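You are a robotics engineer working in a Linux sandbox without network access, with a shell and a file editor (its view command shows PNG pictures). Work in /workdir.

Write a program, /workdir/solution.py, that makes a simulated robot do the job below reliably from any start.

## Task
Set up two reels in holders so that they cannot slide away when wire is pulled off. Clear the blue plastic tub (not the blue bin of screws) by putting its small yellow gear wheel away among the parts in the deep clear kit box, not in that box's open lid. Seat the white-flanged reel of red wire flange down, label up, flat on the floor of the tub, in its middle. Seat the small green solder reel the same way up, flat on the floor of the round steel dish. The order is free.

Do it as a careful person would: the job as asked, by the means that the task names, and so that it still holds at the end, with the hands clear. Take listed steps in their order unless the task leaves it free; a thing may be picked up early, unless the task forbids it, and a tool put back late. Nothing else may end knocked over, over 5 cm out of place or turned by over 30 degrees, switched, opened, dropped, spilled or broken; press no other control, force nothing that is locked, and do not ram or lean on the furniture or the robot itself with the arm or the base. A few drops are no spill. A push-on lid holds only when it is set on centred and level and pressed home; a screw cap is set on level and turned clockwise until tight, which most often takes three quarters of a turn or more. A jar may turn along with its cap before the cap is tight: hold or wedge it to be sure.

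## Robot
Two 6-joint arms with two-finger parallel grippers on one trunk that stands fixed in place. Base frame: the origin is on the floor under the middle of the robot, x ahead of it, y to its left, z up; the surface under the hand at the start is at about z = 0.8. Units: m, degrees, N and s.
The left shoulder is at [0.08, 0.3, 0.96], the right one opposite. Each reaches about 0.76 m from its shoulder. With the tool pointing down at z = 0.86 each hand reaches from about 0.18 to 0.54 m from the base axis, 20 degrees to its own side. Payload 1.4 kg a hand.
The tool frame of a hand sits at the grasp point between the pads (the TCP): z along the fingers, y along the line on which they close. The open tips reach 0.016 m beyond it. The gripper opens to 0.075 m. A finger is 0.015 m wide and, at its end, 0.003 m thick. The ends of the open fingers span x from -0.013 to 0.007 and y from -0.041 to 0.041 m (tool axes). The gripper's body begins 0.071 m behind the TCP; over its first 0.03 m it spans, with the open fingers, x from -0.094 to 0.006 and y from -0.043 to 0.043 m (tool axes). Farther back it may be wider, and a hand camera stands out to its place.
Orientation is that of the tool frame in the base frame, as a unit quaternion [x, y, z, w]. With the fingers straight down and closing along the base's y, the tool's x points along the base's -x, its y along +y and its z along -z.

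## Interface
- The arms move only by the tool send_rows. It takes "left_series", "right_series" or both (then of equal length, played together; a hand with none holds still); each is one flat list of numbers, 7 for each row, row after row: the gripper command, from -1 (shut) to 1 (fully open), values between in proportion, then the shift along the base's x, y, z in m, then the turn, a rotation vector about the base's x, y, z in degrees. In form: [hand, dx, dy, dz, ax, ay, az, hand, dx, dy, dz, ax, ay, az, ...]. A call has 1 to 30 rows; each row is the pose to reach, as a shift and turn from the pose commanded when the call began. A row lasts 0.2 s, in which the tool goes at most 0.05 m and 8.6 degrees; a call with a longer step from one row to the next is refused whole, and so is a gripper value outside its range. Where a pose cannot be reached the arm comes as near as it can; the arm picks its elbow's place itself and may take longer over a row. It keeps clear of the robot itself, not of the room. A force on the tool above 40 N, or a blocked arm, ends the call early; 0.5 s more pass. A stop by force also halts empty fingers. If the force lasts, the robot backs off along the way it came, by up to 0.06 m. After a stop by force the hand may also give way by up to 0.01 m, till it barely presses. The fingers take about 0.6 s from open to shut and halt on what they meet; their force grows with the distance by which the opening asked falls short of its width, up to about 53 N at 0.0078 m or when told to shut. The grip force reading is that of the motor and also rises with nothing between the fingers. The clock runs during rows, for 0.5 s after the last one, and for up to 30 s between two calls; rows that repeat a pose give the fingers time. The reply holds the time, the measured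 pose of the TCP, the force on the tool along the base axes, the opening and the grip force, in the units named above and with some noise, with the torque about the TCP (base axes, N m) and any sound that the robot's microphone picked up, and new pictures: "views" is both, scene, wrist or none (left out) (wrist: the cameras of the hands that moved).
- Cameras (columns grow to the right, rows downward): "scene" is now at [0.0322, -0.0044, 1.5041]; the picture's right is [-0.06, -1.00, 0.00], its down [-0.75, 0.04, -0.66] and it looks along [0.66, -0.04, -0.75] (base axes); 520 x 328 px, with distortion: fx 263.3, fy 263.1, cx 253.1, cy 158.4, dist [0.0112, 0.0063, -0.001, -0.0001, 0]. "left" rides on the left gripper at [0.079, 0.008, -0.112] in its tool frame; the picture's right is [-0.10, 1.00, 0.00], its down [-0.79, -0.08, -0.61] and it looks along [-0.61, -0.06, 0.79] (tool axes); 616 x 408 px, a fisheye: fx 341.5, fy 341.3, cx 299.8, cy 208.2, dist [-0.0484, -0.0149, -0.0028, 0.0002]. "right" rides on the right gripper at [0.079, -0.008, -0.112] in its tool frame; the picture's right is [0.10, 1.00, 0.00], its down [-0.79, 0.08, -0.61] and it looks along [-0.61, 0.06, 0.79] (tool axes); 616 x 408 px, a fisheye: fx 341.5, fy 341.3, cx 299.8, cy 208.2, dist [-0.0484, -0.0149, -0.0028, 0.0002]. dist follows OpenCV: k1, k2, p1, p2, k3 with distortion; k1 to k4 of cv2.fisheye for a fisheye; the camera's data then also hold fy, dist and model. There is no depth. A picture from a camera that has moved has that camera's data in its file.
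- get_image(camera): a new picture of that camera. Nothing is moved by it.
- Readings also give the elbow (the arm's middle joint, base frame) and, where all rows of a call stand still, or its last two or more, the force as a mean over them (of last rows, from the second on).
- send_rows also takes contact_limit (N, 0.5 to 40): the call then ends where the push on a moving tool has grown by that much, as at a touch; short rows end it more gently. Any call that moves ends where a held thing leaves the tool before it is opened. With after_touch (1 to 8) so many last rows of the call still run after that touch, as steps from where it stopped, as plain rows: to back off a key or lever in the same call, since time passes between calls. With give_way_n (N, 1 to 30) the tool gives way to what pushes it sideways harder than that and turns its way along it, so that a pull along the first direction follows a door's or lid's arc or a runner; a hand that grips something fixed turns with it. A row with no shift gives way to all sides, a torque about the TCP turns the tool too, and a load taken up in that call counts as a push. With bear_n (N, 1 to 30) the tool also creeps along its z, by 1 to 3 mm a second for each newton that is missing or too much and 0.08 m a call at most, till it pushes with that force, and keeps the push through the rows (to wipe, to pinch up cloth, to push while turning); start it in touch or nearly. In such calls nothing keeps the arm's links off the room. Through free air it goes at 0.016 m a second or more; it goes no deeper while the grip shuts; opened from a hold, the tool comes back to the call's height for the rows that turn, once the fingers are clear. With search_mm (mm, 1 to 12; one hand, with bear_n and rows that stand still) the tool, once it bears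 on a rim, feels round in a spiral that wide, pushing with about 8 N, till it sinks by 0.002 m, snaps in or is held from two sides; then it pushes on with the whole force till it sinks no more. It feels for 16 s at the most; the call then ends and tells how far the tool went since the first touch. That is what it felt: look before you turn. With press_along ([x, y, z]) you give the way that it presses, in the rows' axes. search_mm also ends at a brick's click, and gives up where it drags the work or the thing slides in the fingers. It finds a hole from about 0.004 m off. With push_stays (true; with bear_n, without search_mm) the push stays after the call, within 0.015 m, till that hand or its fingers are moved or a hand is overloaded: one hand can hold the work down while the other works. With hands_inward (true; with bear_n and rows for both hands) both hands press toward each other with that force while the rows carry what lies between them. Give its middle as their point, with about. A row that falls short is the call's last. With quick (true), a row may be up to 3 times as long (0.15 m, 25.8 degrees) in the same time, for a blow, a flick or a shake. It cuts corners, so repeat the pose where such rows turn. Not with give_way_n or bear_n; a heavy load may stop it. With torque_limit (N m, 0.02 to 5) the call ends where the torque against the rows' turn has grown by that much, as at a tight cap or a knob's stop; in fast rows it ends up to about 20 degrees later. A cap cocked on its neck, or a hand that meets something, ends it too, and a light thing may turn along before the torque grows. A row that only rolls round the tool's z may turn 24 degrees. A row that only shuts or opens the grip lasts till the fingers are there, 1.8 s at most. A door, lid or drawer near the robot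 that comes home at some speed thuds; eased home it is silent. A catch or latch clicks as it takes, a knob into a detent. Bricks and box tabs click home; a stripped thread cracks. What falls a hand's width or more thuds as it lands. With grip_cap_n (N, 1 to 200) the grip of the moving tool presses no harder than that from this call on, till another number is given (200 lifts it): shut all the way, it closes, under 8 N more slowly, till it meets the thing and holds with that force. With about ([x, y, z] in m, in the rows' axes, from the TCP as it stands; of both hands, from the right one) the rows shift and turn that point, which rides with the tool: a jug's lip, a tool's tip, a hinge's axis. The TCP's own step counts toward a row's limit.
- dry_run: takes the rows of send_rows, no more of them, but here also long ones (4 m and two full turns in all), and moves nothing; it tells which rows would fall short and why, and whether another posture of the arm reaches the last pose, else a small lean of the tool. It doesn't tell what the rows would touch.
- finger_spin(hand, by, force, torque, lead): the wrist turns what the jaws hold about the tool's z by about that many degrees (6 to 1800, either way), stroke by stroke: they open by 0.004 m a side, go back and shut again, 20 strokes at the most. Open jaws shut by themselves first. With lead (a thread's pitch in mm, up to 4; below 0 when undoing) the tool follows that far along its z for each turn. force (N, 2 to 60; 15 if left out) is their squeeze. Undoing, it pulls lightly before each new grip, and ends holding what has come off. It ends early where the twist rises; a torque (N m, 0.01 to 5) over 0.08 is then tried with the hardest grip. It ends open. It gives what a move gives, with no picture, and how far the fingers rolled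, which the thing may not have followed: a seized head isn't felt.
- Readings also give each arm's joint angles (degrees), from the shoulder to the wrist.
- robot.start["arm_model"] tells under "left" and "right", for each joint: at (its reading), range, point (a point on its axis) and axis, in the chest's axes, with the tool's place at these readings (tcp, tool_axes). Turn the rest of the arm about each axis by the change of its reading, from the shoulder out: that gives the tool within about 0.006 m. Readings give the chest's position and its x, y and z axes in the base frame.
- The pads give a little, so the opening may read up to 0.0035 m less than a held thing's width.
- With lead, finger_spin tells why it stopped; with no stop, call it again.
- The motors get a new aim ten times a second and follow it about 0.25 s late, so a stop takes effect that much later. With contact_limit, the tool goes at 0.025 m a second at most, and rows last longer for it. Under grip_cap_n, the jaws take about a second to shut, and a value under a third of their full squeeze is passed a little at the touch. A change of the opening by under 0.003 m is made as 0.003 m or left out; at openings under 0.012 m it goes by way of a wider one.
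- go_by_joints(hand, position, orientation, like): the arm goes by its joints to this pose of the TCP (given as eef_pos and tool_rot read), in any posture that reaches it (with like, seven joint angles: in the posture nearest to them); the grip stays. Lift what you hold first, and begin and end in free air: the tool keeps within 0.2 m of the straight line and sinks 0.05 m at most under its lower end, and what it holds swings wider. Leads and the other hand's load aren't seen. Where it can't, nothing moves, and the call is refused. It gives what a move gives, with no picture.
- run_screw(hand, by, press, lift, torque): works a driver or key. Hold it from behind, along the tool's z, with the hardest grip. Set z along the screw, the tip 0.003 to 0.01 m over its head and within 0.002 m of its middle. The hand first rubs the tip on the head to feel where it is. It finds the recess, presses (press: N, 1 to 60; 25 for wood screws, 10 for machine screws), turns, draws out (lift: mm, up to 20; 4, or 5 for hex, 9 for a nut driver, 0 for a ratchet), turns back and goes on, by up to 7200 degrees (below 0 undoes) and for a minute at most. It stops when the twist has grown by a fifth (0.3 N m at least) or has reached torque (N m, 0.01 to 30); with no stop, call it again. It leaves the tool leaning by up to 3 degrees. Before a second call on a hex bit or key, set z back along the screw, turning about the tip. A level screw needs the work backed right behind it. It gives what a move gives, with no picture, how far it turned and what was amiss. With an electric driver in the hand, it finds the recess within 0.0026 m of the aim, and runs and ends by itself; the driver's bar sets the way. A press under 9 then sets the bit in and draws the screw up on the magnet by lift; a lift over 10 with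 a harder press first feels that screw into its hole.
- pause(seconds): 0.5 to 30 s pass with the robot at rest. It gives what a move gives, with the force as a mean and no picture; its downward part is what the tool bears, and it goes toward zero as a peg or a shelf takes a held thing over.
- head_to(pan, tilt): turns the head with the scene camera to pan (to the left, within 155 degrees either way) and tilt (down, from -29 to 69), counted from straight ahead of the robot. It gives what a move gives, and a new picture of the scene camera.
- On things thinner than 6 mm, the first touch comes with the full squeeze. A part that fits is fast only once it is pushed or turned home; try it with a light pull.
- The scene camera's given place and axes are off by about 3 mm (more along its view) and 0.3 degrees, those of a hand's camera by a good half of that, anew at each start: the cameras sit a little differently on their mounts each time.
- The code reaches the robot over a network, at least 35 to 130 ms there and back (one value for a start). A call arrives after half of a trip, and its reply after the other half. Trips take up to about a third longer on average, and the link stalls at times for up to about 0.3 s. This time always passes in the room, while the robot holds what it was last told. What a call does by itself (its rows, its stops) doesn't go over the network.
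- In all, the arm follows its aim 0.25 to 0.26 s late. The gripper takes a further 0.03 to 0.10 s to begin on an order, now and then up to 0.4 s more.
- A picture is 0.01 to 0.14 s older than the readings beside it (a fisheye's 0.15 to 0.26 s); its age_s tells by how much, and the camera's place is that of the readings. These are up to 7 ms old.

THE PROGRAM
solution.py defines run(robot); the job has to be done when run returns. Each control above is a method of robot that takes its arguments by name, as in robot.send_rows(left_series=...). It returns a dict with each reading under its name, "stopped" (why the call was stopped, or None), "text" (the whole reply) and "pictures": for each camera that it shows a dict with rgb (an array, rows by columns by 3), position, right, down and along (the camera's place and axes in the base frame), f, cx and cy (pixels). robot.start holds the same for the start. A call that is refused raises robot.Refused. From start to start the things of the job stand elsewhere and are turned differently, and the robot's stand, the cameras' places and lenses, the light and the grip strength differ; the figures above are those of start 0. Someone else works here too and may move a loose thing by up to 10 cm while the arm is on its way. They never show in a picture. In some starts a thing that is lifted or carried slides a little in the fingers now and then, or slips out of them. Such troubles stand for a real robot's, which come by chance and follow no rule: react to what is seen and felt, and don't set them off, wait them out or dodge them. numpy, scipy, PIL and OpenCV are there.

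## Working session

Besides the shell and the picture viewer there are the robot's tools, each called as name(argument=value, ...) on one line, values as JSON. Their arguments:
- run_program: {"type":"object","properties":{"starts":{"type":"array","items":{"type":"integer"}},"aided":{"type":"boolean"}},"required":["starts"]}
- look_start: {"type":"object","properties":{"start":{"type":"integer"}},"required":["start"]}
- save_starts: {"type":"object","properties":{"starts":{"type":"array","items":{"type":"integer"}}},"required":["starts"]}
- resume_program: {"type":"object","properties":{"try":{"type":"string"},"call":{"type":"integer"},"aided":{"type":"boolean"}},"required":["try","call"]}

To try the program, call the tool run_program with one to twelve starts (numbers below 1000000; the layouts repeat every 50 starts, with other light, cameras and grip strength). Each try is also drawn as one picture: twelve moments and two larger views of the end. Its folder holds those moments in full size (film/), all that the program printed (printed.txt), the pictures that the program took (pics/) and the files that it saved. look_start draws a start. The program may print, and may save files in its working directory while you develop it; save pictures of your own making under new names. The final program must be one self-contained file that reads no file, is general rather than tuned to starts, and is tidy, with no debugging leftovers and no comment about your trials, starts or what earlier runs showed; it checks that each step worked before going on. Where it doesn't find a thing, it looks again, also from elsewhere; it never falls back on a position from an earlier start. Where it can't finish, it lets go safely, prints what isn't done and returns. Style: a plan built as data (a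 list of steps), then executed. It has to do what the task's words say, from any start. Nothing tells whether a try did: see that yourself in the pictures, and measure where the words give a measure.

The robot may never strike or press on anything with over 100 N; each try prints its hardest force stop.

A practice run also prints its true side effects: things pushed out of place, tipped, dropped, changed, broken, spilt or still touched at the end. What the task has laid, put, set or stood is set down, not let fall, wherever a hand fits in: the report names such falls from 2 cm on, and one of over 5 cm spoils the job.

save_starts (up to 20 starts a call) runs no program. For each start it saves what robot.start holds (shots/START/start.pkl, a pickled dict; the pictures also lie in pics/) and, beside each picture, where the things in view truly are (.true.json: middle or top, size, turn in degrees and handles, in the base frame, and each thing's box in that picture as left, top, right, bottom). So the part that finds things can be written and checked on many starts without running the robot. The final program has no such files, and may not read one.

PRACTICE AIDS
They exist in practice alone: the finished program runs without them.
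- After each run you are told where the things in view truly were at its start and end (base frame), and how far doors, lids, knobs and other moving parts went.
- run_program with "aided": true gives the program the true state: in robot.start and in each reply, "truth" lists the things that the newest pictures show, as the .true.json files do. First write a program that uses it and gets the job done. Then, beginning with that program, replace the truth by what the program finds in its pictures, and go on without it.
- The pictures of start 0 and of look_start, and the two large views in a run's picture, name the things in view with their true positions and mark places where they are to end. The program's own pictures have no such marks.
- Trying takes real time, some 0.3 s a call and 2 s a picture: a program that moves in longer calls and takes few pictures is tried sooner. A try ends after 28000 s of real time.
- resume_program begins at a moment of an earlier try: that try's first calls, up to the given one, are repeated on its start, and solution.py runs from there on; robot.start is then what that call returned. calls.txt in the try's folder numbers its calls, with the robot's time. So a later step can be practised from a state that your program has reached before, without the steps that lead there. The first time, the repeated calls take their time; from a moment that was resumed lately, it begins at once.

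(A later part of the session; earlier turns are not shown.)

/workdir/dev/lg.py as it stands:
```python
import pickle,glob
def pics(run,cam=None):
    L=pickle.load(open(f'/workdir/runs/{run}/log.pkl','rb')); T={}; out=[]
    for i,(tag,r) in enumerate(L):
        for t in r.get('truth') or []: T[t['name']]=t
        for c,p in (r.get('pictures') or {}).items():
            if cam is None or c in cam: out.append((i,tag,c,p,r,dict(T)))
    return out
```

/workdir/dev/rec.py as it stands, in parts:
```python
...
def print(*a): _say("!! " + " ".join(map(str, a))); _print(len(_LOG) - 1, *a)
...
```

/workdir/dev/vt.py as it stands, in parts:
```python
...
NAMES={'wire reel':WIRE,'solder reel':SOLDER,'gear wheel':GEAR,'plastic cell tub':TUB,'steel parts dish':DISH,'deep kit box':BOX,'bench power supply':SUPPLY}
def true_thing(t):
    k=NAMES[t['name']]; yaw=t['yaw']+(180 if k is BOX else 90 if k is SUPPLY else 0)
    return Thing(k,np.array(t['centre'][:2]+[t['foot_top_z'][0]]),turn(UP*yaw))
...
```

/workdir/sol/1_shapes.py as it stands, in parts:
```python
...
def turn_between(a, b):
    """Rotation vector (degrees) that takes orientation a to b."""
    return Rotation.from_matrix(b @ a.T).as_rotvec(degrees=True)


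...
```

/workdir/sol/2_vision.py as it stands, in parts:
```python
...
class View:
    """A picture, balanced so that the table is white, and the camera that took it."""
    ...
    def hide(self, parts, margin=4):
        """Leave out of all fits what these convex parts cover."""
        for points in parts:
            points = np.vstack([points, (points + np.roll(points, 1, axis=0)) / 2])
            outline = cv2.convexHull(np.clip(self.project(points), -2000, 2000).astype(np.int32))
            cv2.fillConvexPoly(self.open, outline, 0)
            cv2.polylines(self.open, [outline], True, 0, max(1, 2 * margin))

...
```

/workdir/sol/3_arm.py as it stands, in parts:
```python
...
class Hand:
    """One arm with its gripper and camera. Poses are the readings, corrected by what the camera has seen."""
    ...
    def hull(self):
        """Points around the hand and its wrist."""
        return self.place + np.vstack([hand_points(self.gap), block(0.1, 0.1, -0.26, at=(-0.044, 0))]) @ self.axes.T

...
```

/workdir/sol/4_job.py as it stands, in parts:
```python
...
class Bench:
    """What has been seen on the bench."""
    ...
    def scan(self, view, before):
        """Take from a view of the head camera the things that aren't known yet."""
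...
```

```bash
cd /workdir && cat sol/4_job.py; cat dev/mk.sh dev/rec.py dev/ed.py dev/tr.sh
```

```text
# --------------------------------------------------------------------- steps

@dataclass(frozen=True)
class Step:
    """Take a thing and set it down in a holder."""
    what: str
    kind: Kind
    holder: Kind
    spot: tuple         # where its foot is to be, in the holder's axes
    leeway: float       # how far from there it may end
    over: float         # how high above the spot it clears the holder
    pinch: float        # the height at which the fingers take it
    depth: float        # where that lies along the tool's z
    opening: float      # of the fingers around it
    flat: bool = True   # whether it has to go down level

    def grasp(self, thing, axes):
        """Where the TCP is to be to take the thing with these tool axes; the tips stay above its foot."""
        place = thing.world([0, 0, self.pinch]) - axes @ [-0.002, 0, self.depth]
        tips = place + axes @ [0.0055, 0, 0.016]
        return place + thing.up * np.maximum(0, -thing.local(tips)[..., 2:])

    def release(self, holder, load, axes):
        """Where the TCP is to be when the held thing rests on the spot."""
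        sunk = (axes @ load.up)[..., :2]
        rise = np.linalg.norm(sunk, axis=-1, keepdims=True) * self.kind.size[0] / 2
        return holder.world(self.spot) + UP * rise - axes @ load.foot

    def holds(self, thing, holder, doubt=0.0):
        """Whether a thing, as seen, is where this step is to bring it."""
        off = holder.local(thing.foot) - self.spot
        if not self.flat:
            return holder.covers(thing.foot, doubt - 0.012) and off[2] < 0.025
        return np.hypot(*off[:2]) < self.leeway + doubt and abs(off[2]) < 0.009 and thing.lean < 6


def grid(*ranges):
    return [values.ravel() for values in np.meshgrid(*ranges)]


def pose_cost(hand, terrain, places, axes, gap, rise):
    """How awkward tool poses are, together with those that much above them."""
    points = places[:, None] + hand_points(gap) @ axes.transpose(0, 2, 1)
    touching = np.maximum(0, -terrain.room(points, 0.002).min(axis=1) - 0.001)
    close = sum(ramp(terrain.room(points, margin), 0.008, -0.004).sum(axis=1) for margin in (0.006, 0.012, 0.02))
    return (hand.strain(places, axes) + hand.strain(places + UP * rise, axes)
            + 1000 * touching + 0.05 * close + 0.3 * terrain.risk(points).sum(axis=1))


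def levelled(axes, load):
    """Tool axes near the given ones in which the held thing stands upright."""
    return swing(axes @ load.up, UP) @ axes


def best_release(hand, step, holder, load, terrain):
    """The cost and the tool axes of the best way to set a held thing down."""
    heading = hand.arm.heading(holder.world(step.spot))
    if step.flat:
        start = levelled(tool_axes(heading, 20), load)
        axes = turn(np.arange(-180, 180, 5)[:, None] * UP) @ start
        cost = np.zeros(len(axes))
    else:
        axes = tool_axes(*grid(heading + np.arange(-60, 61, 10), np.arange(20, 71, 5), np.arange(-90, 91, 15)))
        cost = 6 * (1 - (axes @ load.up)[:, 2])
    cost = cost + pose_cost(hand, terrain, step.release(holder, load, axes), axes, step.opening, 0.7 * step.over)
    return cost.min(), axes[cost.argmin()]


def best_grasp(hand, step, thing, holder, terrain):
    """The cost and the tool axes of the best way to take a thing, with setting it down in mind."""
    options = []
    for tilt in range(10, 56, 5):
        axes = swing(UP, thing.up) @ tool_axes(hand.arm.heading(thing.foot) + np.arange(-180, 180, 5), tilt)
        places = step.grasp(thing, axes)
        cost = pose_cost(hand, terrain, places, axes, step.opening, 0.04) + ((tilt - 15) / 20) ** 2
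        best = cost.argmin()
        load = replace(thing, foot=(thing.foot - places[best]) @ axes[best], axes=axes[best].T @ thing.axes)
        later = best_release(hand, step, holder, load, terrain)[0] if step.flat else 0
        options.append((cost[best] + later, axes[best]))
    return min(options, key=lambda option: option[0])


def best_drag(hand, thing, terrain):
    """The cost and the tool axes of the best way to put the shut fingertips on top of a thing."""
    heading, tilt = grid(hand.arm.heading(thing.foot) + np.arange(-90, 91, 10), np.arange(10, 46, 5))
    axes = tool_axes(heading, tilt)
    cost = pose_cost(hand, terrain, thing.world(HUB) - axes @ TIPS, axes, 0, 0.03) + ((tilt - 10) / 20) ** 2
    return cost.min(), axes[cost.argmin()]


def best_peek(hand, place, terrain):
    """The cost, the TCP and the tool axes of the best way to look down on a place."""
    axes = tool_axes(*grid(hand.arm.heading(place) + np.arange(-60, 61, 15), np.arange(0, 61, 10), np.arange(-90, 91, 30)))
    eye, sight = hand.camera[0], hand.camera[1] @ unit([0, -0.25, 1])
    places = at_height(place, TABLE) - axes @ (eye + 0.26 * sight)
    cost = pose_cost(hand, terrain, places, axes, OPEN, 0) + 15 * (1 + (axes @ sight)[:, 2])
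    return cost.min(), places[cost.argmin()], axes[cost.argmin()]


class Bench:
    """What has been seen on the bench."""

    def __init__(self):
        self.things, self.clutter = {}, None

    def __getitem__(self, kind):
        return self.things[kind]

    def terrain(self, without=None):
        return Terrain([thing for kind, thing in self.things.items() if kind is not without], self.clutter)

    def holder_at(self, place, margin=0.0):
        """The holder that stands at a place, if any."""
        return next((self[kind] for kind in FLOORS if kind in self.things and self[kind].covers(place, margin)), None)

    def is_free(self, step):
        """Whether no other thing is seen in a step's holder."""
        return not any(kind in LOOSE and kind is not step.kind and self[step.holder].covers(thing.foot)
                       for kind, thing in self.things.items() if step.holder in self.things)

    def locate(self, view, kind, around, span, last=None):
        """The best match for a thing within a span around a place, or None."""
        def matches(view, z, around, span, start):
            starts = guesses_of(view, kind, z, around, span) + ([start] if start else [])
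            return [refine(view, start) for start in starts]

        if kind is DISH:
            return find_dish(view, around, span)
        if kind is BOX and view.fisheye and last:
            box = refine(view, last)
            return box if box.score > 0.62 else best_of([box] + [refine(view, b) for b in shiftings(view, last, 0.012)])
        if kind in FIXTURES:
            return best_of(matches(view, last.foot[2] if last else TABLE, around, span, last))
        solid = Terrain([self[fixed] for fixed in (SUPPLY, BOX) if fixed in self.things])
        found = [thing for thing in matches(view, TABLE, around, span, last) if solid.room(thing.foot, 0) > -0.025]
        for holder in (self[fixed] for fixed in FLOORS if fixed in self.things):
            if holder.covers(around, span) and (holder.kind is not BOX or kind is GEAR):
                inner = view.into(holder) if holder.kind is TUB else view
                inside = matches(inner, holder.foot[2] + FLOORS[holder.kind], holder.foot, max(holder.kind.size) / 2,
                                 last if last and holder.covers(last.foot) else None)
                inside = best_of([thing for thing in inside if holder.covers(thing.foot)])
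                if inside:
                    found = [inside] + [thing for thing in found if not holder.covers(thing.foot, 0.01)]
        return best_of([thing for thing in found if apart(thing.foot, around) < span])

    def scan(self, view, before):
        """Take from a view of the head camera the things that aren't known yet."""
        for kind in FIXTURES + LOOSE:
            if kind not in self.things:
                last = before.get(kind)
                thing = self.locate(view, kind, (0.3, 0.0, TABLE), 0.65 if kind in FIXTURES else 0.56, last)
                if thing:
                    self.things[kind] = thing
        if self.clutter is None:
            view.hide([thing.world(np.vstack([points, points * [1, 1, 0]]))
                       for thing in self.things.values() for points in thing.kind.solids], 2)
            self.clutter = Terrain.clutter_in(view)


class Job:
    """The robot at work."""
    HEAD_POSES = ((0, 54), (-25, 50), (25, 50), (0, 66))
    TOO_AWKWARD = 25
    TRIES = 3

    def __init__(self, robot):
        self.robot, self.bench = robot, Bench()
        self.hands = [Hand(robot, side) for side in ("left", "right")]
        self.last_seen = {}
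        self.origin = None      # the tool's pose in which the held thing was taken

    # ---- looking

    def survey(self, needed):
        """Find the things with the head camera, from several head poses if those needed don't show."""
        self.clear_hands()
        self.last_seen.update(self.bench.things)
        self.bench = Bench()
        for pan, tilt in self.HEAD_POSES:
            view = View(self.robot.head_to(pan=pan, tilt=tilt)["pictures"]["scene"])
            view.hide([hand.hull() for hand in self.hands], 2)
            self.bench.scan(view, self.last_seen)
            if all(kind in self.bench.things for kind in needed):
                return

    def search(self, kind):
        """Look with the hands' cameras for a thing that the head doesn't see."""
        places = [self.last_seen[kind].foot] if kind in self.last_seen else []
        places += [self.bench[holder].foot for holder in FLOORS if holder in self.bench.things and kind in LOOSE]
        places += [(x, y, TABLE) for y in (-0.22, 0.22) for x in (0.38, 0.58)]
        for place in places:
            terrain = self.bench.terrain()
            cost, tcp, axes, hand = min(((*best_peek(hand, place, terrain), hand) for hand in self.hands),
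                                        key=lambda option: option[0])
            if cost < self.TOO_AWKWARD:
                self.clear_hands(but=hand)
                hand.opening = OPEN
                hand.travel(tcp, axes, terrain)
                view, holder = hand.look(), self.bench.holder_at(place)
                if holder:
                    self.see(hand, view, holder.kind)
                thing = self.bench.locate(hand.align(view), kind, place, 0.18)
                if thing:
                    self.bench.things[kind] = thing
                    return
        raise Stuck(f"the {kind.name} is nowhere to be seen")

    def find(self, step):
        for kind in (step.holder, step.kind):
            if kind not in self.bench.things:
                self.search(kind)

    def see(self, hand, view, kind, upright=False):
        """Find a thing again in a hand's view; one that is known to stand upright tells how the tool truly lies."""
        last = self.bench[kind]
        thing = self.bench.locate(view, kind, last.foot, 0.14, last)
        if not thing:
            raise Stuck(f"the {kind.name} doesn't show in the {hand.side} hand's camera")
        self.bench.things[kind] = hand.level_by(thing) if upright or kind is TUB else thing
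        return self.bench[kind]

    def see_loose(self, hand, kind):
        """Look at a thing that lies on the bench or in a holder."""
        view, last = hand.look(), self.bench[kind]
        holder = self.bench.holder_at(last.foot, kind.size[0] / 2)
        if holder:
            now = self.see(hand, view.without([last.world(kind.solids[0])]), holder.kind)
            view = hand.align(view)
            last = self.bench.things[kind] = replace(last, foot=last.foot + now.foot - holder.foot)
            if kind is GEAR and now.kind is TUB and hidden(view.into(now), last):
                return last
        thing = self.see(hand, view, kind, upright=not holder and kind is not GEAR)
        if holder and kind is not GEAR:
            thing = best_of([thing] + [refine(view, start) for start in leanings(thing, 20)])
        if thing.lean < (12 if kind is GEAR else 3):
            thing = replace(thing, axes=np.eye(3))
        self.bench.things[kind] = thing
        return thing

    def see_held(self, hand, view):
        """Find how the held thing lies in the fingers."""
        held = fit(view, hand.held, (16, 12, 8, 4, 2, 2), lean=8, rise=0.006, slide=0.006)
        if held.score > 0.6 * held.kind.sure:
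            hand.hold(held)
        self.last_seen[held.kind] = hand.held

    def see_holder(self, hand, kind):
        """Look at the held thing and at the holder under it."""
        view = hand.look()
        self.see_held(hand, view.into(self.bench[kind]) if kind is TUB else view)
        return self.see(hand, view.without([hand.held.world(hand.load.kind.solids[0])], 3), kind)

    # ---- moving things

    def clear_hands(self, but=None):
        for hand in self.hands:
            if hand is not but:
                hand.park(self.bench.terrain())

    def approach(self, step):
        """Bring the better hand over the thing, following it if it moves. Gives the hand and its axes."""
        hands = self.hands
        for _ in range(7):
            thing, terrain = self.bench[step.kind], self.bench.terrain(step.kind)
            tub = self.bench.holder_at(thing.foot)
            cornered = step.kind is GEAR and tub and tub.kind is TUB and not tub.covers(thing.foot, -0.028)
            cost, axes, hand = min(((*(best_drag(hand, thing, terrain) if cornered else
                                       best_grasp(hand, step, thing, self.bench[step.holder], terrain)), hand)
                                    for hand in hands), key=lambda option: option[0])
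            if cost > self.TOO_AWKWARD:
                raise Stuck(f"no hand can get at the {step.kind.name}")
            self.clear_hands(but=hand)
            hand.opening = 0 if cornered else step.opening
            hover = hand.within_reach(step.grasp(thing, axes) + UP * 0.06, axes)
            arrived = len(hands) == 1 and apart(hover, hand.place) < 0.03
            if arrived and np.linalg.norm(turn_between(hand.axes, axes)) < 15:
                if not cornered:
                    return hand, axes
                self.drag(hand, step.kind, axes, tub.foot)
            else:
                hand.travel(hover, axes, self.bench.terrain())
            self.see_loose(hand, step.kind)
            hands = [hand]
        raise Stuck(f"the {step.kind.name} doesn't stay where it can be taken")

    def drag(self, hand, kind, axes, goal):
        """Press the shut fingertips lightly on a thing and draw it to a place."""
        hand.set_opening(0)
        thing = self.bench[kind]
        way = at_height(goal - thing.foot, 0)
        touch = thing.world(HUB) + 0.003 * unit(way) - axes @ TIPS
        hand.settle(touch + UP * 0.03, axes, (0.002, 0.001, 0.006))
        hand.creep(touch + UP * 0.005, axes)
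        hand.touch_down(0.009)
        hand.creep(hand.place + way, axes, bearing=True)
        self.bench.things[kind] = replace(thing, foot=thing.foot + way)
        hand.rise(touch[2] + 0.04)

    def straddle(self, hand, step, axes):
        """Line the open fingers up over the thing and lower them around it."""
        slack = (step.opening - step.kind.size[0]) / 2
        thing = self.bench[step.kind]

        def miss():
            nonlocal thing
            last, thing = thing, self.see_loose(hand, step.kind)
            if apart(last.foot, thing.foot) > 0.012:
                raise Moved(f"the {step.kind.name} has moved")
            return step.grasp(thing, axes) - hand.place

        for _ in range(5):
            hand.settle(step.grasp(thing, axes) + UP * 0.03, axes, (0.003, 0.25 * slack, 0.005))
            if abs(at_height(miss(), 0) @ axes[:, 1]) < 0.35 * slack:
                break
        last_bit = 0.005 if step.kind is GEAR else 0.0
        for _ in range(4):
            free = hand.creep(step.grasp(thing, axes) + UP * last_bit, axes)
            off = miss()
            if abs(off @ axes[:, 1]) > slack + 0.001:
                raise Moved(f"the {step.kind.name} isn't between the fingers")
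            if off[2] > -last_bit - 0.003 and apart(off, (0, 0)) < 0.004:
                if last_bit:
                    hand.touch_down(0.003 - off[2])
                return
            if not free:
                break
        raise Stuck(f"the fingers don't go down around the {step.kind.name}")

    def pick(self, hand, step):
        """Shut the fingers on the thing, lift it a little and see how it is held."""
        hand.set_opening(0)
        if abs(hand.gap - step.kind.size[0]) > 0.006:
            hand.set_opening(step.opening)
            raise Stuck(f"the fingers missed the {step.kind.name}")
        thing = self.last_seen[step.kind] = self.bench.things.pop(step.kind)
        self.origin = hand.place, hand.axes
        hand.hold(thing)
        hand.rise(hand.place[2] + 0.008)
        holder = self.bench.holder_at(thing.foot)
        view = hand.look()
        self.see_held(hand, view.into(holder) if holder and holder.kind is TUB else view)

    def carry(self, hand, step):
        """Bring the held thing over its spot, following the holder if it moves. Gives the tool's axes."""
        for _ in range(4):
            holder, terrain = self.bench[step.holder], self.bench.terrain()
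            cost, axes = best_release(hand, step, holder, hand.load, terrain)
            if cost > self.TOO_AWKWARD:
                raise Stuck(f"the hand can't get at the {step.holder.name}")
            hand.travel(step.release(holder, hand.load, axes) + UP * step.over, axes, terrain)
            if apart(self.see_holder(hand, step.holder).foot, holder.foot) < 0.02:
                return best_release(hand, step, self.bench[step.holder], hand.load, self.bench.terrain())[1]
        raise Stuck(f"the {step.holder.name} keeps moving")

    def put(self, hand, step, axes):
        """Lower the held thing onto its spot, looking on the way, till it rests there."""
        def goal(rise):
            return hand.within_reach(step.release(self.bench[step.holder], hand.load, axes) + UP * rise, axes)

        within = 0.25 * step.leeway
        for rise in (step.over - 0.006, 0.009):
            for _ in range(4):
                axes = levelled(axes, hand.load) if step.flat else axes
                if rise < 0.02 and hand.place[2] > goal(rise)[2] + 0.008:
                    if not hand.creep(goal(rise), axes):
                        break
                else:
                    hand.settle(goal(rise), axes, (within, within, 0.004))
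                self.see_holder(hand, step.holder)
                if apart(goal(rise), hand.place) < 1.5 * within and (hand.held.lean < 2.5 or not step.flat):
                    break
        hand.touch_down(hand.place[2] - goal(0)[2] + (0.006 if step.flat else 0.015))
        self.see_holder(hand, step.holder)
        if hand.place[2] - goal(0)[2] > (0.008 if step.flat else 0.02):
            raise Stuck(f"the {step.kind.name} doesn't go down into the {step.holder.name}")

    def let_go(self, hand, step):
        """Open the fingers around the thing that has been set down and lift them clear."""
        self.bench.things[step.kind], hand.load = hand.held, None
        hand.set_opening(step.opening)
        hand.rise(hand.place[2] + 0.035)

    def check(self, hand, step):
        """Make sure that the thing rests where it should: with the hand's camera, else from elsewhere."""
        try:
            self.see_loose(hand, step.kind)
        except Stuck:
            self.survey((step.kind, step.holder))
            self.find(step)
        if not step.holds(self.bench[step.kind], self.bench[step.holder]):
            raise Stuck(f"the {step.kind.name} didn't come to rest in its place")

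    def put_back(self, hand, step):
        """Set the held thing down where it was taken."""
        place, axes = self.origin
        hand.travel(place + UP * 0.04, axes, self.bench.terrain())
        hand.settle(place + UP * 0.04, axes, (0.002, 0.002, 0.005))
        hand.creep(place + UP * 0.006, axes)
        hand.touch_down(hand.place[2] - place[2] + 0.004)
        self.let_go(hand, step)

    # ---- the plan

    def carry_out(self, step):
        """One try at a step."""
        self.find(step)
        if not step.flat and step.holds(self.bench[step.kind], self.bench[step.holder]):
            return
        for _ in range(3):
            hand, axes = self.approach(step)
            try:
                self.straddle(hand, step, axes)
                break
            except Moved:
                hand.rise(self.bench[step.kind].foot[2] + 0.07)
        else:
            raise Stuck(f"the {step.kind.name} keeps moving")
        self.pick(hand, step)
        self.put(hand, step, self.carry(hand, step))
        self.let_go(hand, step)
        self.check(hand, step)

    def recover(self, step):
        """Leave both hands empty and open after a try that failed."""
        for hand in self.hands:
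            if hand.load:
                try:
                    self.put_back(hand, step)
                except (Stuck, self.robot.Refused):
                    if hand.load:
                        hand.touch_down(0.04)
                        self.let_go(hand, step)

    def still_holds(self, step):
        """Whether nothing that the head sees speaks against a step that was done."""
        thing, holder = self.bench.things.get(step.kind), self.bench.things.get(step.holder)
        return not (thing and holder) or step.holds(thing, holder, doubt=0.008)

    def work(self, plan):
        """Try the steps till all are done and still hold. Gives those that aren't done, with the reason."""
        due, tries = {step: "not begun" for step in plan}, {step: 0 for step in plan}
        while True:
            self.survey([step.holder for step in plan] + [step.kind for step in due])
            due.update({step: "it didn't stay there" for step in plan if step not in due and not self.still_holds(step)})
            ready = [step for step in plan if step in due and tries[step] < self.TRIES and self.bench.is_free(step)]
            if not ready:
                return due
            step = ready[0]
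            tries[step] += 1
            try:
                self.carry_out(step)
                del due[step]
            except (Stuck, self.robot.Refused) as trouble:
                print(f"{step.what}, try {tries[step]}: {trouble}")
                due[step] = str(trouble)
                self.recover(step)


PLAN = [
    Step("gear wheel in the kit box", GEAR, BOX, spot=(-0.042, -0.033, BOX_FLOOR), leeway=0.012, over=0.034,
         pinch=0.002, depth=0.016, opening=0.038, flat=False),
    Step("wire reel in the tub", WIRE, TUB, spot=(0, 0, TUB_FLOOR), leeway=0.005, over=0.044,
         pinch=0.0436, depth=-0.002, opening=OPEN),
    Step("solder reel in the dish", SOLDER, DISH, spot=(0, 0, DISH_FLOOR), leeway=0.015, over=0.028,
         pinch=0.0255, depth=0.0, opening=0.064),
]


def run(robot):
    undone = Job(robot).work(PLAN)
    for step, reason in undone.items():
        print(f"not done: {step.what} ({reason})")
    if not undone:
        print("all done")
#!/bin/bash
cd /workdir
if [ "$1" = final ]; then cat sol/[0-9]_*.py > solution.py; else cat sol/[0-9]_*.py dev/rec.py $2 > solution.py; fi
python3 -c "import ast;ast.parse(open('solution.py').read())" && wc -l solution.py


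# ---- dev recording (not part of the final program)
import pickle as _pk, traceback as _tb, time as _time
_run = run
np.set_printoptions(precision=1, suppress=True, linewidth=220)
_LOG = []; _TXT = []
def _say(s): _TXT.append(f"{len(_LOG)-1:3d} {s}")
class _Rec:
    def __init__(s, robot):
        s._r = robot; s.start = robot.start; s.Refused = robot.Refused; _LOG.append(("start", {}, robot.start, {}))
    def __getattr__(s, name):
        f = getattr(s._r, name)
        def call(**k):
            rep = f(**k); _LOG.append((name, k, rep, {})); return rep
        return call
def _wrap(cls, name, after):
    f = getattr(cls, name)
    def g(*a, **k):
        return after(f, *a, **k)
    setattr(cls, name, g)
def _send(f, h, poses, **o):
    p0 = h.place
    try: return f(h, poses, **o)
    finally:
        r = h.reading; want = poses[-1][0]
        _say(f"{h.side[0]} t={r['t']:.1f} n={len(poses)} d={want*1000} w={poses[-1][1]} err={(h.place-p0-want)*1000} at={h.place*1000} F={np.array(r[h.side+'_wrist_force'])} gap={h.gap*1000:.1f} g={r[h.side+'_grip_force']} {'BEAR' if 'bear_n' in o else 'CL' if o else ''} {r['stopped'] or ''} {[k for k in r if 'reach' in k] or ''}")
_wrap(Hand, "send", _send)
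def _look(f, h):
    v = f(h); _LOG[-1][3].update(side=h.side, eye=v.eye.copy(), axes=v.axes.copy(), place=h.place, tool=h.axes, gap=h.gap, fits=[]); return v
_wrap(Hand, "look", _look)
_fit0 = fit
def fit(view, start, reaches, *a, **k):
    t = _fit0(view, start, reaches, *a, **k)
    if t.kind.name != "fingers":
        _LOG[-1][3].setdefault("fits", []).append((t.kind.name, start.foot, start.axes, t.foot, t.axes, t.score, view.eye.copy(), view.axes.copy()))
    return t
def _see(f, job, hand, view, kind, *a, **k):
    last = job.bench.things[kind]; t = f(job, hand, view, kind, *a, **k)
    _say(f"   see {kind.name} s={t.score:.2f} at={t.foot*1000} moved={(t.foot-last.foot)*1000} lean={t.lean:.1f} skew={turn_between(np.eye(3), hand.skew)} top_in_tool={(t.top-hand.place)@hand.axes*1000}"); return t
_wrap(Job, "see", _see)
def _held(f, job, hand, view):
    f(job, hand, view); _say(f"   held s={hand.load.score:.2f} top={hand.load.top*1000} up={hand.load.up*57.3} foot={hand.held.foot*1000} lean={hand.held.lean:.1f}")
_wrap(Job, "see_held", _held)
def _survey(f, job, *a, **k):
    f(job, *a, **k); _say("SURVEY " + "; ".join(f"{k.name} {t.foot*1000} {t.score:.2f}" for k, t in job.bench.things.items()))
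_wrap(Job, "survey", _survey)
def _phase(n):
    def g(f, *a, **k):
        _say("== " + n); return f(*a, **k)
    return g
for _n in ("approach", "drag", "straddle", "pick", "carry", "put", "let_go", "check", "search", "put_back"): _wrap(Job, _n, _phase(_n))
def _desc(name):
    f = globals()[name]
    def g(hand, *a):
        c, A = f(hand, *a)
        import inspect
        if inspect.stack()[1].function != "best_grasp":
            e = Rotation.from_matrix(A).as_euler("ZYZ", degrees=True); _say(f"   {name} {hand.side} cost={c:.1f} head={e[0]:.0f} tilt={180-e[1]:.0f} roll={e[2]:.0f}")
        return c, A
    globals()[name] = g
_desc("best_grasp"); _desc("best_drag"); _desc("best_release")
_print = print
def print(*a): _say("!! " + " ".join(map(str, a))); _print(len(_LOG) - 1, *a)
def run(robot):
    try: _run(_Rec(robot))
    except Exception: _say(_tb.format_exc()); _print(_tb.format_exc()[-900:])
    finally:
        _pk.dump(_LOG, open("log.pkl", "wb")); open("trace.txt", "w").write("\n".join(_TXT) + "\n")
def sub(f,a,b):
    s=open(f).read(); assert s.count(a)==1,(f,a,s.count(a)); open(f,'w').write(s.replace(a,b))
def cut(f,a,b,new=''):
    s=open(f).read(); assert s.count(a)==1,(f,a,s.count(a)); i=s.index(a); j=s.index(b,i); open(f,'w').write(s[:i]+new+s[j:])
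S,V,A,J,R=['/workdir/'+n for n in('sol/1_shapes.py','sol/2_vision.py','sol/3_arm.py','sol/4_job.py','dev/rec.py')]
#!/bin/bash
# tr.sh run from to : compact trace
d=$(ls -d /workdir/runs/*$1 | tail -1)
grep -v "n=1 d=\[0. 0. 0.\]" $d/trace.txt | awk -v a=${2:-0} -v b=${3:-9999} '$1>=a && $1<=b' | sed -E "s/ +/ /g; s/\[ /[/g; s/ \]/]/g; s/\. / /g; s/\.\]/]/g; s/ t=[0-9.]+//; s/ g=[0-9.]+//; s/\{'contact_limit': 12\}/CL/; s/top_in_tool/tit/; s/ lean=0.0//" | cut -c1-${W:-200}
```

```bash
cd /workdir; cat dev/t_scene.py; cat dev/vt.py; cat dev/v.py; ls runs shots | head -80
```

```text
exec(open('/workdir/dev/vt.py').read())
S=[]
for s in range(40):
    d=pickle.load(open(f'/workdir/shots/{s}/start.pkl','rb'))
    T={t['name']:t for c in('scene','left','right') for t in json.load(open(f'/workdir/shots/{s}/pics/000_{c}.true.json'))['things']}
    S.append((s,View(d['pictures']['scene']),T))
for run in('004_start1','004_start2','004_start4','004_start9'):
    q=pics(run,('scene',))[1]; S.append((run[4:],View(q[3]),q[5]))
for n,k in NAMES.items():
    if len(sys.argv)>1 and sys.argv[1] not in n: continue
    E=[];bad=[];sec=[];t0=time.time()
    for s,v,T in S:
        if n not in T: continue
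        th=true_thing(T[n]); F=sorted([fit(v,g,(4,3,2)) for g in guesses_of(v,k,th.foot[2])],key=lambda t:-t.score)
        good=[f for f in F if apart(f.foot,th.foot)<.02]; oth=[f for f in F if apart(f.foot,th.foot)>=.02]
        if oth: sec.append((round(oth[0].score,2),s,np.round(oth[0].foot[:2],2).tolist()))
        if good:
            f=good[0]; dy=(turn_between(th.axes,f.axes)[2]+k.period/2)%k.period-k.period/2 if k.period else 0
            E.append([*(f.foot-th.foot)[:2]*1000,dy,f.score*100])
            if f.score<k.sure or (oth and oth[0].score>f.score): bad.append((s,round(f.score,2)))
        else: bad.append((s,None))
    E=np.array(E); print(n,len(E),'mean',E.mean(0),'sd',E.std(0),'max',abs(E).max(0),'score pct',np.percentile(E[:,3],[0,10,50]),'t',round((time.time()-t0)/len(S),2)); print('   bad',bad,'\n   false',sorted(sec,key=lambda x:-x[0])[:3])
import sys,time,pickle,json,glob
sys.path.insert(0,'/workdir/dev')
exec(''.join(open(f).read() for f in sorted(glob.glob('/workdir/sol/[0-9]_*.py'))))
from lg import pics
np.set_printoptions(precision=1,suppress=True,linewidth=200)
NAMES={'wire reel':WIRE,'solder reel':SOLDER,'gear wheel':GEAR,'plastic cell tub':TUB,'steel parts dish':DISH,'deep kit box':BOX,'bench power supply':SUPPLY}
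def true_thing(t):
    k=NAMES[t['name']]; yaw=t['yaw']+(180 if k is BOX else 90 if k is SUPPLY else 0)
    return Thing(k,np.array(t['centre'][:2]+[t['foot_top_z'][0]]),turn(UP*yaw))
def show(view,things,sc=2,crop=True,size=None,hid=True):
    im=np.clip(view.rgb[:,:,::-1]*200,0,255).astype(np.uint8)
    if hid: im[view.open==0]=im[view.open==0]//2+np.uint8([60,0,60])
    im=cv2.resize(im,None,fx=sc,fy=sc,interpolation=cv2.INTER_CUBIC); A=[]
    for th in things:
        if th is None: continue
        for pts,n,a,b in Outline(view,th).borders():
            uv=(view.project(pts)+.5)*sc-.5; A.append(uv)
            for u in uv: cv2.circle(im,(int(u[0]*4),int(u[1]*4)),3,(0,255,255) if a!='yellow' else (255,0,0),-1,cv2.LINE_AA,2)
    if size:
        A=np.vstack(A) if A else np.array([[im.shape[1]/2,im.shape[0]/2]]); c=(A.min(0)+A.max(0))/2
        im=cv2.getRectSubPix(im,size,(float(int(c[0]))+.5*(1-size[0]%2),float(int(c[1]))+.5*(1-size[1]%2)))
    return im
def mont(ims,cols,f='/workdir/tmp/m.png'):
    ims=list(ims)
    while len(ims)%cols: ims.append(ims[0]*0)
    cv2.imwrite(f,np.vstack([np.hstack(ims[i:i+cols]) for i in range(0,len(ims),cols)]))
def label(im,s): cv2.putText(im,s,(3,14),0,.45,(0,0,255),1,cv2.LINE_AA); return im
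def toolof(r,h): return np.array(r[h+'_eef_pos']),Rotation.from_quat(r[h+'_tool_rot']).as_matrix()
# v.py run cols scale idx... : pictures at log indices with the best fits drawn (scale<0: no overlay; crop WxH via env C)
exec(open('/workdir/dev/vt.py').read())
import os
run=glob.glob(f'/workdir/runs/*{sys.argv[1]}')[-1]; L=pickle.load(open(run+'/log.pkl','rb'))
K={k.name:k for k in NAMES.values()}; ims=[]; sc=float(sys.argv[3]); C=os.environ.get('C')
for i in map(int,sys.argv[4:]):
    name,k,rep,ex=L[i]; c,p=list(rep['pictures'].items())[0]; v=View(p); best={}
    for f in ex.get('fits',[]):
        if f[0] not in best or f[5]>best[f[0]][5]: best[f[0]]=f
    im=cv2.resize(np.clip(v.rgb[:,:,::-1]*200,0,255).astype(np.uint8),None,fx=abs(sc),fy=abs(sc),interpolation=cv2.INTER_CUBIC); A=[]
    for n,f in best.items():
        v.eye,v.axes=f[6],f[7]
        for pts,nn,a,b in Outline(v,Thing(K[n],f[3],f[4])).borders():
            uv=(v.project(pts)+.5)*abs(sc)-.5; A.append(uv)
            if sc>0:
                for u in uv: cv2.circle(im,(int(u[0]*4),int(u[1]*4)),3,(0,255,255) if a!='yellow' else (255,0,0),-1,cv2.LINE_AA,2)
    if C:
        x0,y0,x1,y1=[int(int(t)*abs(sc)) for t in C.split(',')]; im=im[y0:y1,x0:x1].copy()
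    ims.append(label(im,f'{i} '+' '.join(f'{n[:4]} {f[5]:.2f}' for n,f in best.items())))
H,W=max(i.shape[0] for i in ims),max(i.shape[1] for i in ims)
mont([cv2.copyMakeBorder(i,0,H-i.shape[0],0,W-i.shape[1],0) for i in ims],int(sys.argv[2]))
runs:
003_start0
004_start1
004_start2
004_start4
004_start9
005_start0
006_start0
007_start0
007_start9
008_start0
009_start0
009_start9

shots:
0
1
10
11
12
13
14
15
16
17
18
19
2
20
21
22
23
24
25
26
27
28
29
3
30
31
32
33
34
35
36
37
38
39
4
5
6
7
8
9
```

```bash
cd /workdir && cat > dev/t_scene.py <<'E'
exec(open('/workdir/dev/vt.py').read())
R={k:[] for k in NAMES.values()}; t0=time.time()
for s in range(40):
    d=pickle.load(open(f'/workdir/shots/{s}/start.pkl','rb'))
    T={t['name']:t for c in('scene','left','right') for t in json.load(open(f'/workdir/shots/{s}/pics/000_{c}.true.json'))['things']}
    class Rb: start=d
    hs=[Hand(Rb,x) for x in('left','right')]
    v=View(d['pictures']['scene']); v.hide([h.hull() for h in hs],2)
    b=Bench(); b.scan(v,{})
    for n,k in NAMES.items():
        if n not in T: continue
        th=true_thing(T[n]); f=b.things.get(k)
        if f is None: R[k].append((s,None)); continue
        dy=(turn_between(th.axes,f.axes)[2]+k.period/2)%k.period-k.period/2 if k.period else 0
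        R[k].append((s,[*(f.foot-th.foot)[:2]*1000,dy,f.score*100]))
for k,r in R.items():
    E=np.array([e for s,e in r if e]); print(k.name,len(E),'mean',E.mean(0),'sd',E.std(0),'max',abs(E).max(0),'score pct',np.percentile(E[:,3],[0,10,50]))
    print('   missing',[s for s,e in r if not e],'far',[(s,np.round(e).tolist()) for s,e in r if e and (np.hypot(*e[:2])>22 or abs(e[2])>8)])
print((time.time()-t0)/40)
E
python3 dev/t_scene.py; dev/mk.sh
```

```text
wire reel 39 mean [ -0.2 -21.1   0.   81.3] sd [10.6 65.2  0.   7.9] max [ 46.6 228.    0.   96.1] score pct [48.6 74.3 81.7]
   missing [4] far [(10, [-3.0, -228.0, 0.0, 75.0]), (22, [-47.0, -213.0, 0.0, 49.0]), (34, [-37.0, -226.0, 0.0, 83.0]), (38, [16.0, -185.0, 0.0, 94.0])]
solder reel 30 mean [ 2.3  2.4  0.  66.7] sd [4.9 4.1 0.  3.9] max [15.8 16.1  0.  74.1] score pct [57.2 62.4 67.7]
   missing [2, 5, 6, 7, 10, 17, 30, 31, 37] far [(32, [16.0, 16.0, 0.0, 70.0])]
gear wheel 40 mean [ 1.1  1.5  0.  85.5] sd [4.1 2.8 0.  1.2] max [13.1  7.4  0.  88.4] score pct [82.9 83.7 85.6]
   missing [] far []
tub 40 mean [ 2.7  1.1  0.2 89.6] sd [4.1 3.1 0.5 3.3] max [14.7  8.2  1.  95.1] score pct [80.5 86.  89.8]
   missing [] far []
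dish 36 mean [ 1.3  3.2  0.  78. ] sd [4.1 3.3 0.  6.5] max [12.  10.   0.  89.4] score pct [61.2 68.9 78.7]
   missing [13, 18] far []
kit box 40 mean [ 3.9  0.6  0.1 70.2] sd [5.7 3.3 0.4 3. ] max [17.7  8.1  0.8 75. ] score pct [61.1 66.5 70.5]
   missing [] far []
power supply 24 mean [-189.8  465.7   44.9   68.3] sd [182.3 575.7 107.9   9. ] max [ 414.1 1138.8  179.9   89. ] score pct [55.1 57.  69. ]
   missing [2, 3, 4, 12, 15, 18, 19, 20, 24, 25, 27, 28, 29, 30, 31, 34] far [(0, [-166.0, 1058.0, 122.0, 60.0]), (1, [-146.0, 1056.0, 120.0, 82.0]), (5, [-389.0, 1002.0, 177.0, 70.0]), (6, [-312.0, -173.0, 33.0, 55.0]), (7, [-405.0, 1053.0, -176.0, 61.0]), (8, [211.0, 517.0, -60.0, 59.0]), (9, [77.0, 59.0, 59.0, 79.0]), (10, [64.0, 85.0, 72.0, 70.0]), (11, [-147.0, 1139.0, 137.0, 72.0]), (13, [63.0, 85.0, 73.0, 76.0]), (14, [-413.0, -189.0, -121.0, 56.0]), (16, [-237.0, 1071.0, 149.0, 71.0]), (17, [-392.0, -207.0, -117.0, 63.0]), (21, [-414.0, 1061.0, 180.0, 57.0]), (22, [-403.0, 1105.0, 179.0, 67.0]), (23, [-182.0, 1065.0, 107.0, 89.0]), (26, [-148.0, -184.0, -73.0, 61.0]), (32, [-209.0, -192.0, -75.0, 72.0]), (33, [-295.0, -121.0, 34.0, 80.0]), (35, [-185.0, -161.0, -76.0, 57.0]), (36, [-69.0, 1077.0, 120.0, 77.0]), (37, [-158.0, -198.0, -42.0, 67.0]), (38, [85.0, 84.0, 76.0, 68.0]), (39, [-385.0, 1084.0, 179.0, 71.0])]
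1.9868320405483246
1392 solution.py
```

run_program(starts=[0,9], aided=true)

```text
start 0: the program ran to its end; ended at 201 s after 191 calls; force stops 0; side effects: none; picture: runs/010_start0/film.png
truly, at the start (base frame, m): gear wheel middle [0.48, -0.08, 0.809], turned -180.0 degrees; deep kit box middle [0.714, -0.085, 0.827], turned 157.0 degrees; wire reel middle [0.367, -0.24, 0.822], turned -77.0 degrees; plastic cell tub middle [0.48, -0.08, 0.818], turned -180.0 degrees; solder reel middle [0.332, 0.212, 0.813], turned 72.0 degrees; dish top [0.501, 0.145, 0.814], turned -82.0 degrees; marker pen middle [0.33, -0.41, 0.809], turned -100.0 degrees; voltage knob middle [0.483, -0.427, 0.884], turned to 0.0 degrees (shut 0.0, open 270.0); output button middle [0.521, -0.379, 0.829], slid to -0.0 (shut 0.0, open 0.003); supply power button middle [0.54, -0.346, 0.829], slid to -0.0 (shut 0.0, open 0.003); cross screwdriver middle [0.558, 0.385, 0.815], turned -87.0 degrees; steel parts dish middle [0.501, 0.145, 0.815], turned -82.0 degrees; bench power supply middle [0.561, -0.42, 0.864], turned -120.0 degrees; hex key middle [0.607, 0.455, 0.802], turned -100.0 degrees; masking tape middle [0.4, -0.57, 0.812], turned -180.0 degrees; deep kit box catch middle [0.601, -0.084, 0.854], turned to 90.0 degrees (shut 0.0, open 90.0)
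truly, at the end (base frame, m): gear wheel middle [0.677, -0.096, 0.843], turned -176.0 degrees; deep kit box middle [0.714, -0.085, 0.827], turned 157.0 degrees; wire reel middle [0.478, -0.075, 0.826], turned -50.0 degrees; plastic cell tub middle [0.48, -0.074, 0.818], turned 180.0 degrees; solder reel middle [0.499, 0.145, 0.827], turned 71.0 degrees; dish top [0.501, 0.145, 0.814], turned -82.0 degrees; marker pen middle [0.33, -0.41, 0.809], turned -100.0 degrees; voltage knob middle [0.483, -0.427, 0.884], turned to 0.0 degrees (shut 0.0, open 270.0); masking tape middle [0.4, -0.57, 0.812], turned -180.0 degrees; output button middle [0.521, -0.379, 0.829], slid to -0.0 (shut 0.0, open 0.003); bench power supply middle [0.561, -0.42, 0.864], turned -120.0 degrees; supply power button middle [0.54, -0.346, 0.829], slid to -0.0 (shut 0.0, open 0.003); cross screwdriver middle [0.558, 0.385, 0.815], turned -87.0 degrees; wire offcut middle [0.382, -0.715, 0.802], turned -80.0 degrees; wire offcut middle [0.451, -0.692, 0.802], turned -150.0 degrees; hex key middle [0.607, 0.455, 0.802], turned -100.0 degrees
truly, parts that move: voltage knob turns from 0 (shut) to 270 (open) degrees: 0 at the start, 0 to 0 on the way, 0 at the end; output button slides from 0 (shut) to 3 (open) mm: -0 at the start, -0 to -0 on the way, -0 at the end; supply power button slides from 0 (shut) to 3 (open) mm: -0 at the start, -0 to -0 on the way, -0 at the end; deep kit box catch turns from 0 (shut) to 90 (open) degrees: 90 at the start, 90 to 90 on the way, 90 at the end; deep kit box catch turns from 0 (shut) to 90 (open) degrees: 90 at the start, 90 to 90 on the way, 90 at the end; deep kit box catch turns from 0 (shut) to 90 (open) degrees: 90 at the start, 90 to 90 on the way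, 90 at the end; thumb stick turns from -25 (shut) to 25 (open) degrees: -0 at the start, -0 to -0 on the way, -0 at the end; servo horn turns from -90 (shut) to 90 (open) degrees: -0 at the start, -0 to -0 on the way, -0 at the end
191 all done

start 9: the program ran to its end; ended at 310 s after 296 calls; force stops 0; side effects: none; picture: runs/010_start9/film.png
truly, at the start (base frame, m): gear wheel middle [0.53, -0.03, 0.809], turned -180.0 degrees; deep kit box middle [0.764, -0.035, 0.827], turned 157.0 degrees; wire reel middle [0.499, -0.2, 0.822], turned -162.0 degrees; plastic cell tub middle [0.53, -0.03, 0.818], turned -180.0 degrees; solder reel middle [0.541, 0.233, 0.813], turned 139.0 degrees; dish top [0.454, 0.111, 0.814], turned -4.0 degrees; marker pen middle [0.38, -0.36, 0.809], turned -100.0 degrees; output button middle [0.571, -0.329, 0.829], slid to -0.0 (shut 0.0, open 0.003); supply power button middle [0.59, -0.296, 0.829], slid to -0.0 (shut 0.0, open 0.003); steel parts dish middle [0.454, 0.111, 0.815], turned -4.0 degrees; bench power supply middle [0.611, -0.37, 0.864], turned -120.0 degrees; masking tape middle [0.45, -0.52, 0.812], turned -180.0 degrees; cross screwdriver middle [0.608, 0.435, 0.815], turned -87.0 degrees; hex key middle [0.657, 0.505, 0.802], turned -100.0 degrees; wire offcut middle [0.501, -0.642, 0.802], turned -150.0 degrees; deep kit box catch middle [0.651, -0.034, 0.854], turned to 90.0 degrees (shut 0.0, open 90.0)
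truly, at the end (base frame, m): gear wheel middle [0.547, -0.015, 0.809], turned 180.0 degrees; deep kit box middle [0.764, -0.035, 0.827], turned 157.0 degrees; wire reel middle [0.499, -0.2, 0.822], turned -162.0 degrees; plastic cell tub middle [0.539, -0.027, 0.818], turned -179.0 degrees; solder reel middle [0.453, 0.111, 0.827], turned 116.0 degrees; dish top [0.454, 0.111, 0.814], turned -4.0 degrees; marker pen middle [0.38, -0.36, 0.809], turned -100.0 degrees; masking tape middle [0.45, -0.52, 0.812], turned -180.0 degrees; voltage knob middle [0.533, -0.377, 0.884], turned to 0.0 degrees (shut 0.0, open 270.0); wire offcut middle [0.432, -0.665, 0.802], turned -80.0 degrees; output button middle [0.571, -0.329, 0.829], slid to -0.0 (shut 0.0, open 0.003); bench power supply middle [0.611, -0.37, 0.864], turned -120.0 degrees; wire offcut middle [0.501, -0.642, 0.802], turned -150.0 degrees; supply power button middle [0.59, -0.296, 0.829], slid to -0.0 (shut 0.0, open 0.003); cross screwdriver middle [0.608, 0.435, 0.815], turned -87.0 degrees; steel parts dish middle [0.454, 0.111, 0.815], turned -4.0 degrees
truly, parts that move: output button slides from 0 (shut) to 3 (open) mm: -0 at the start, -0 to -0 on the way, -0 at the end; supply power button slides from 0 (shut) to 3 (open) mm: -0 at the start, -0 to -0 on the way, -0 at the end; deep kit box catch turns from 0 (shut) to 90 (open) degrees: 90 at the start, 90 to 90 on the way, 90 at the end; voltage knob turns from 0 (shut) to 270 (open) degrees: 0 at the start, 0 to 0 on the way, 0 at the end; deep kit box catch turns from 0 (shut) to 90 (open) degrees: 90 at the start, 90 to 90 on the way, 90 at the end; deep kit box catch turns from 0 (shut) to 90 (open) degrees: 90 at the start, 90 to 90 on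 the way, 90 at the end; thumb stick turns from -25 (shut) to 25 (open) degrees: -0 at the start, -0 to -0 on the way, -0 at the end; servo horn turns from -90 (shut) to 90 (open) degrees: -0 at the start, -0 to -0 on the way, -0 at the end
47 gear wheel in the kit box, try 1: the kit box doesn't show in the right hand's camera
123 gear wheel in the kit box, try 2: the kit box doesn't show in the right hand's camera
204 gear wheel in the kit box, try 3: the kit box doesn't show in the right hand's camera
296 not done: gear wheel in the kit box (the kit box doesn't show in the right hand's camera)
296 not done: wire reel in the tub (not begun)
```

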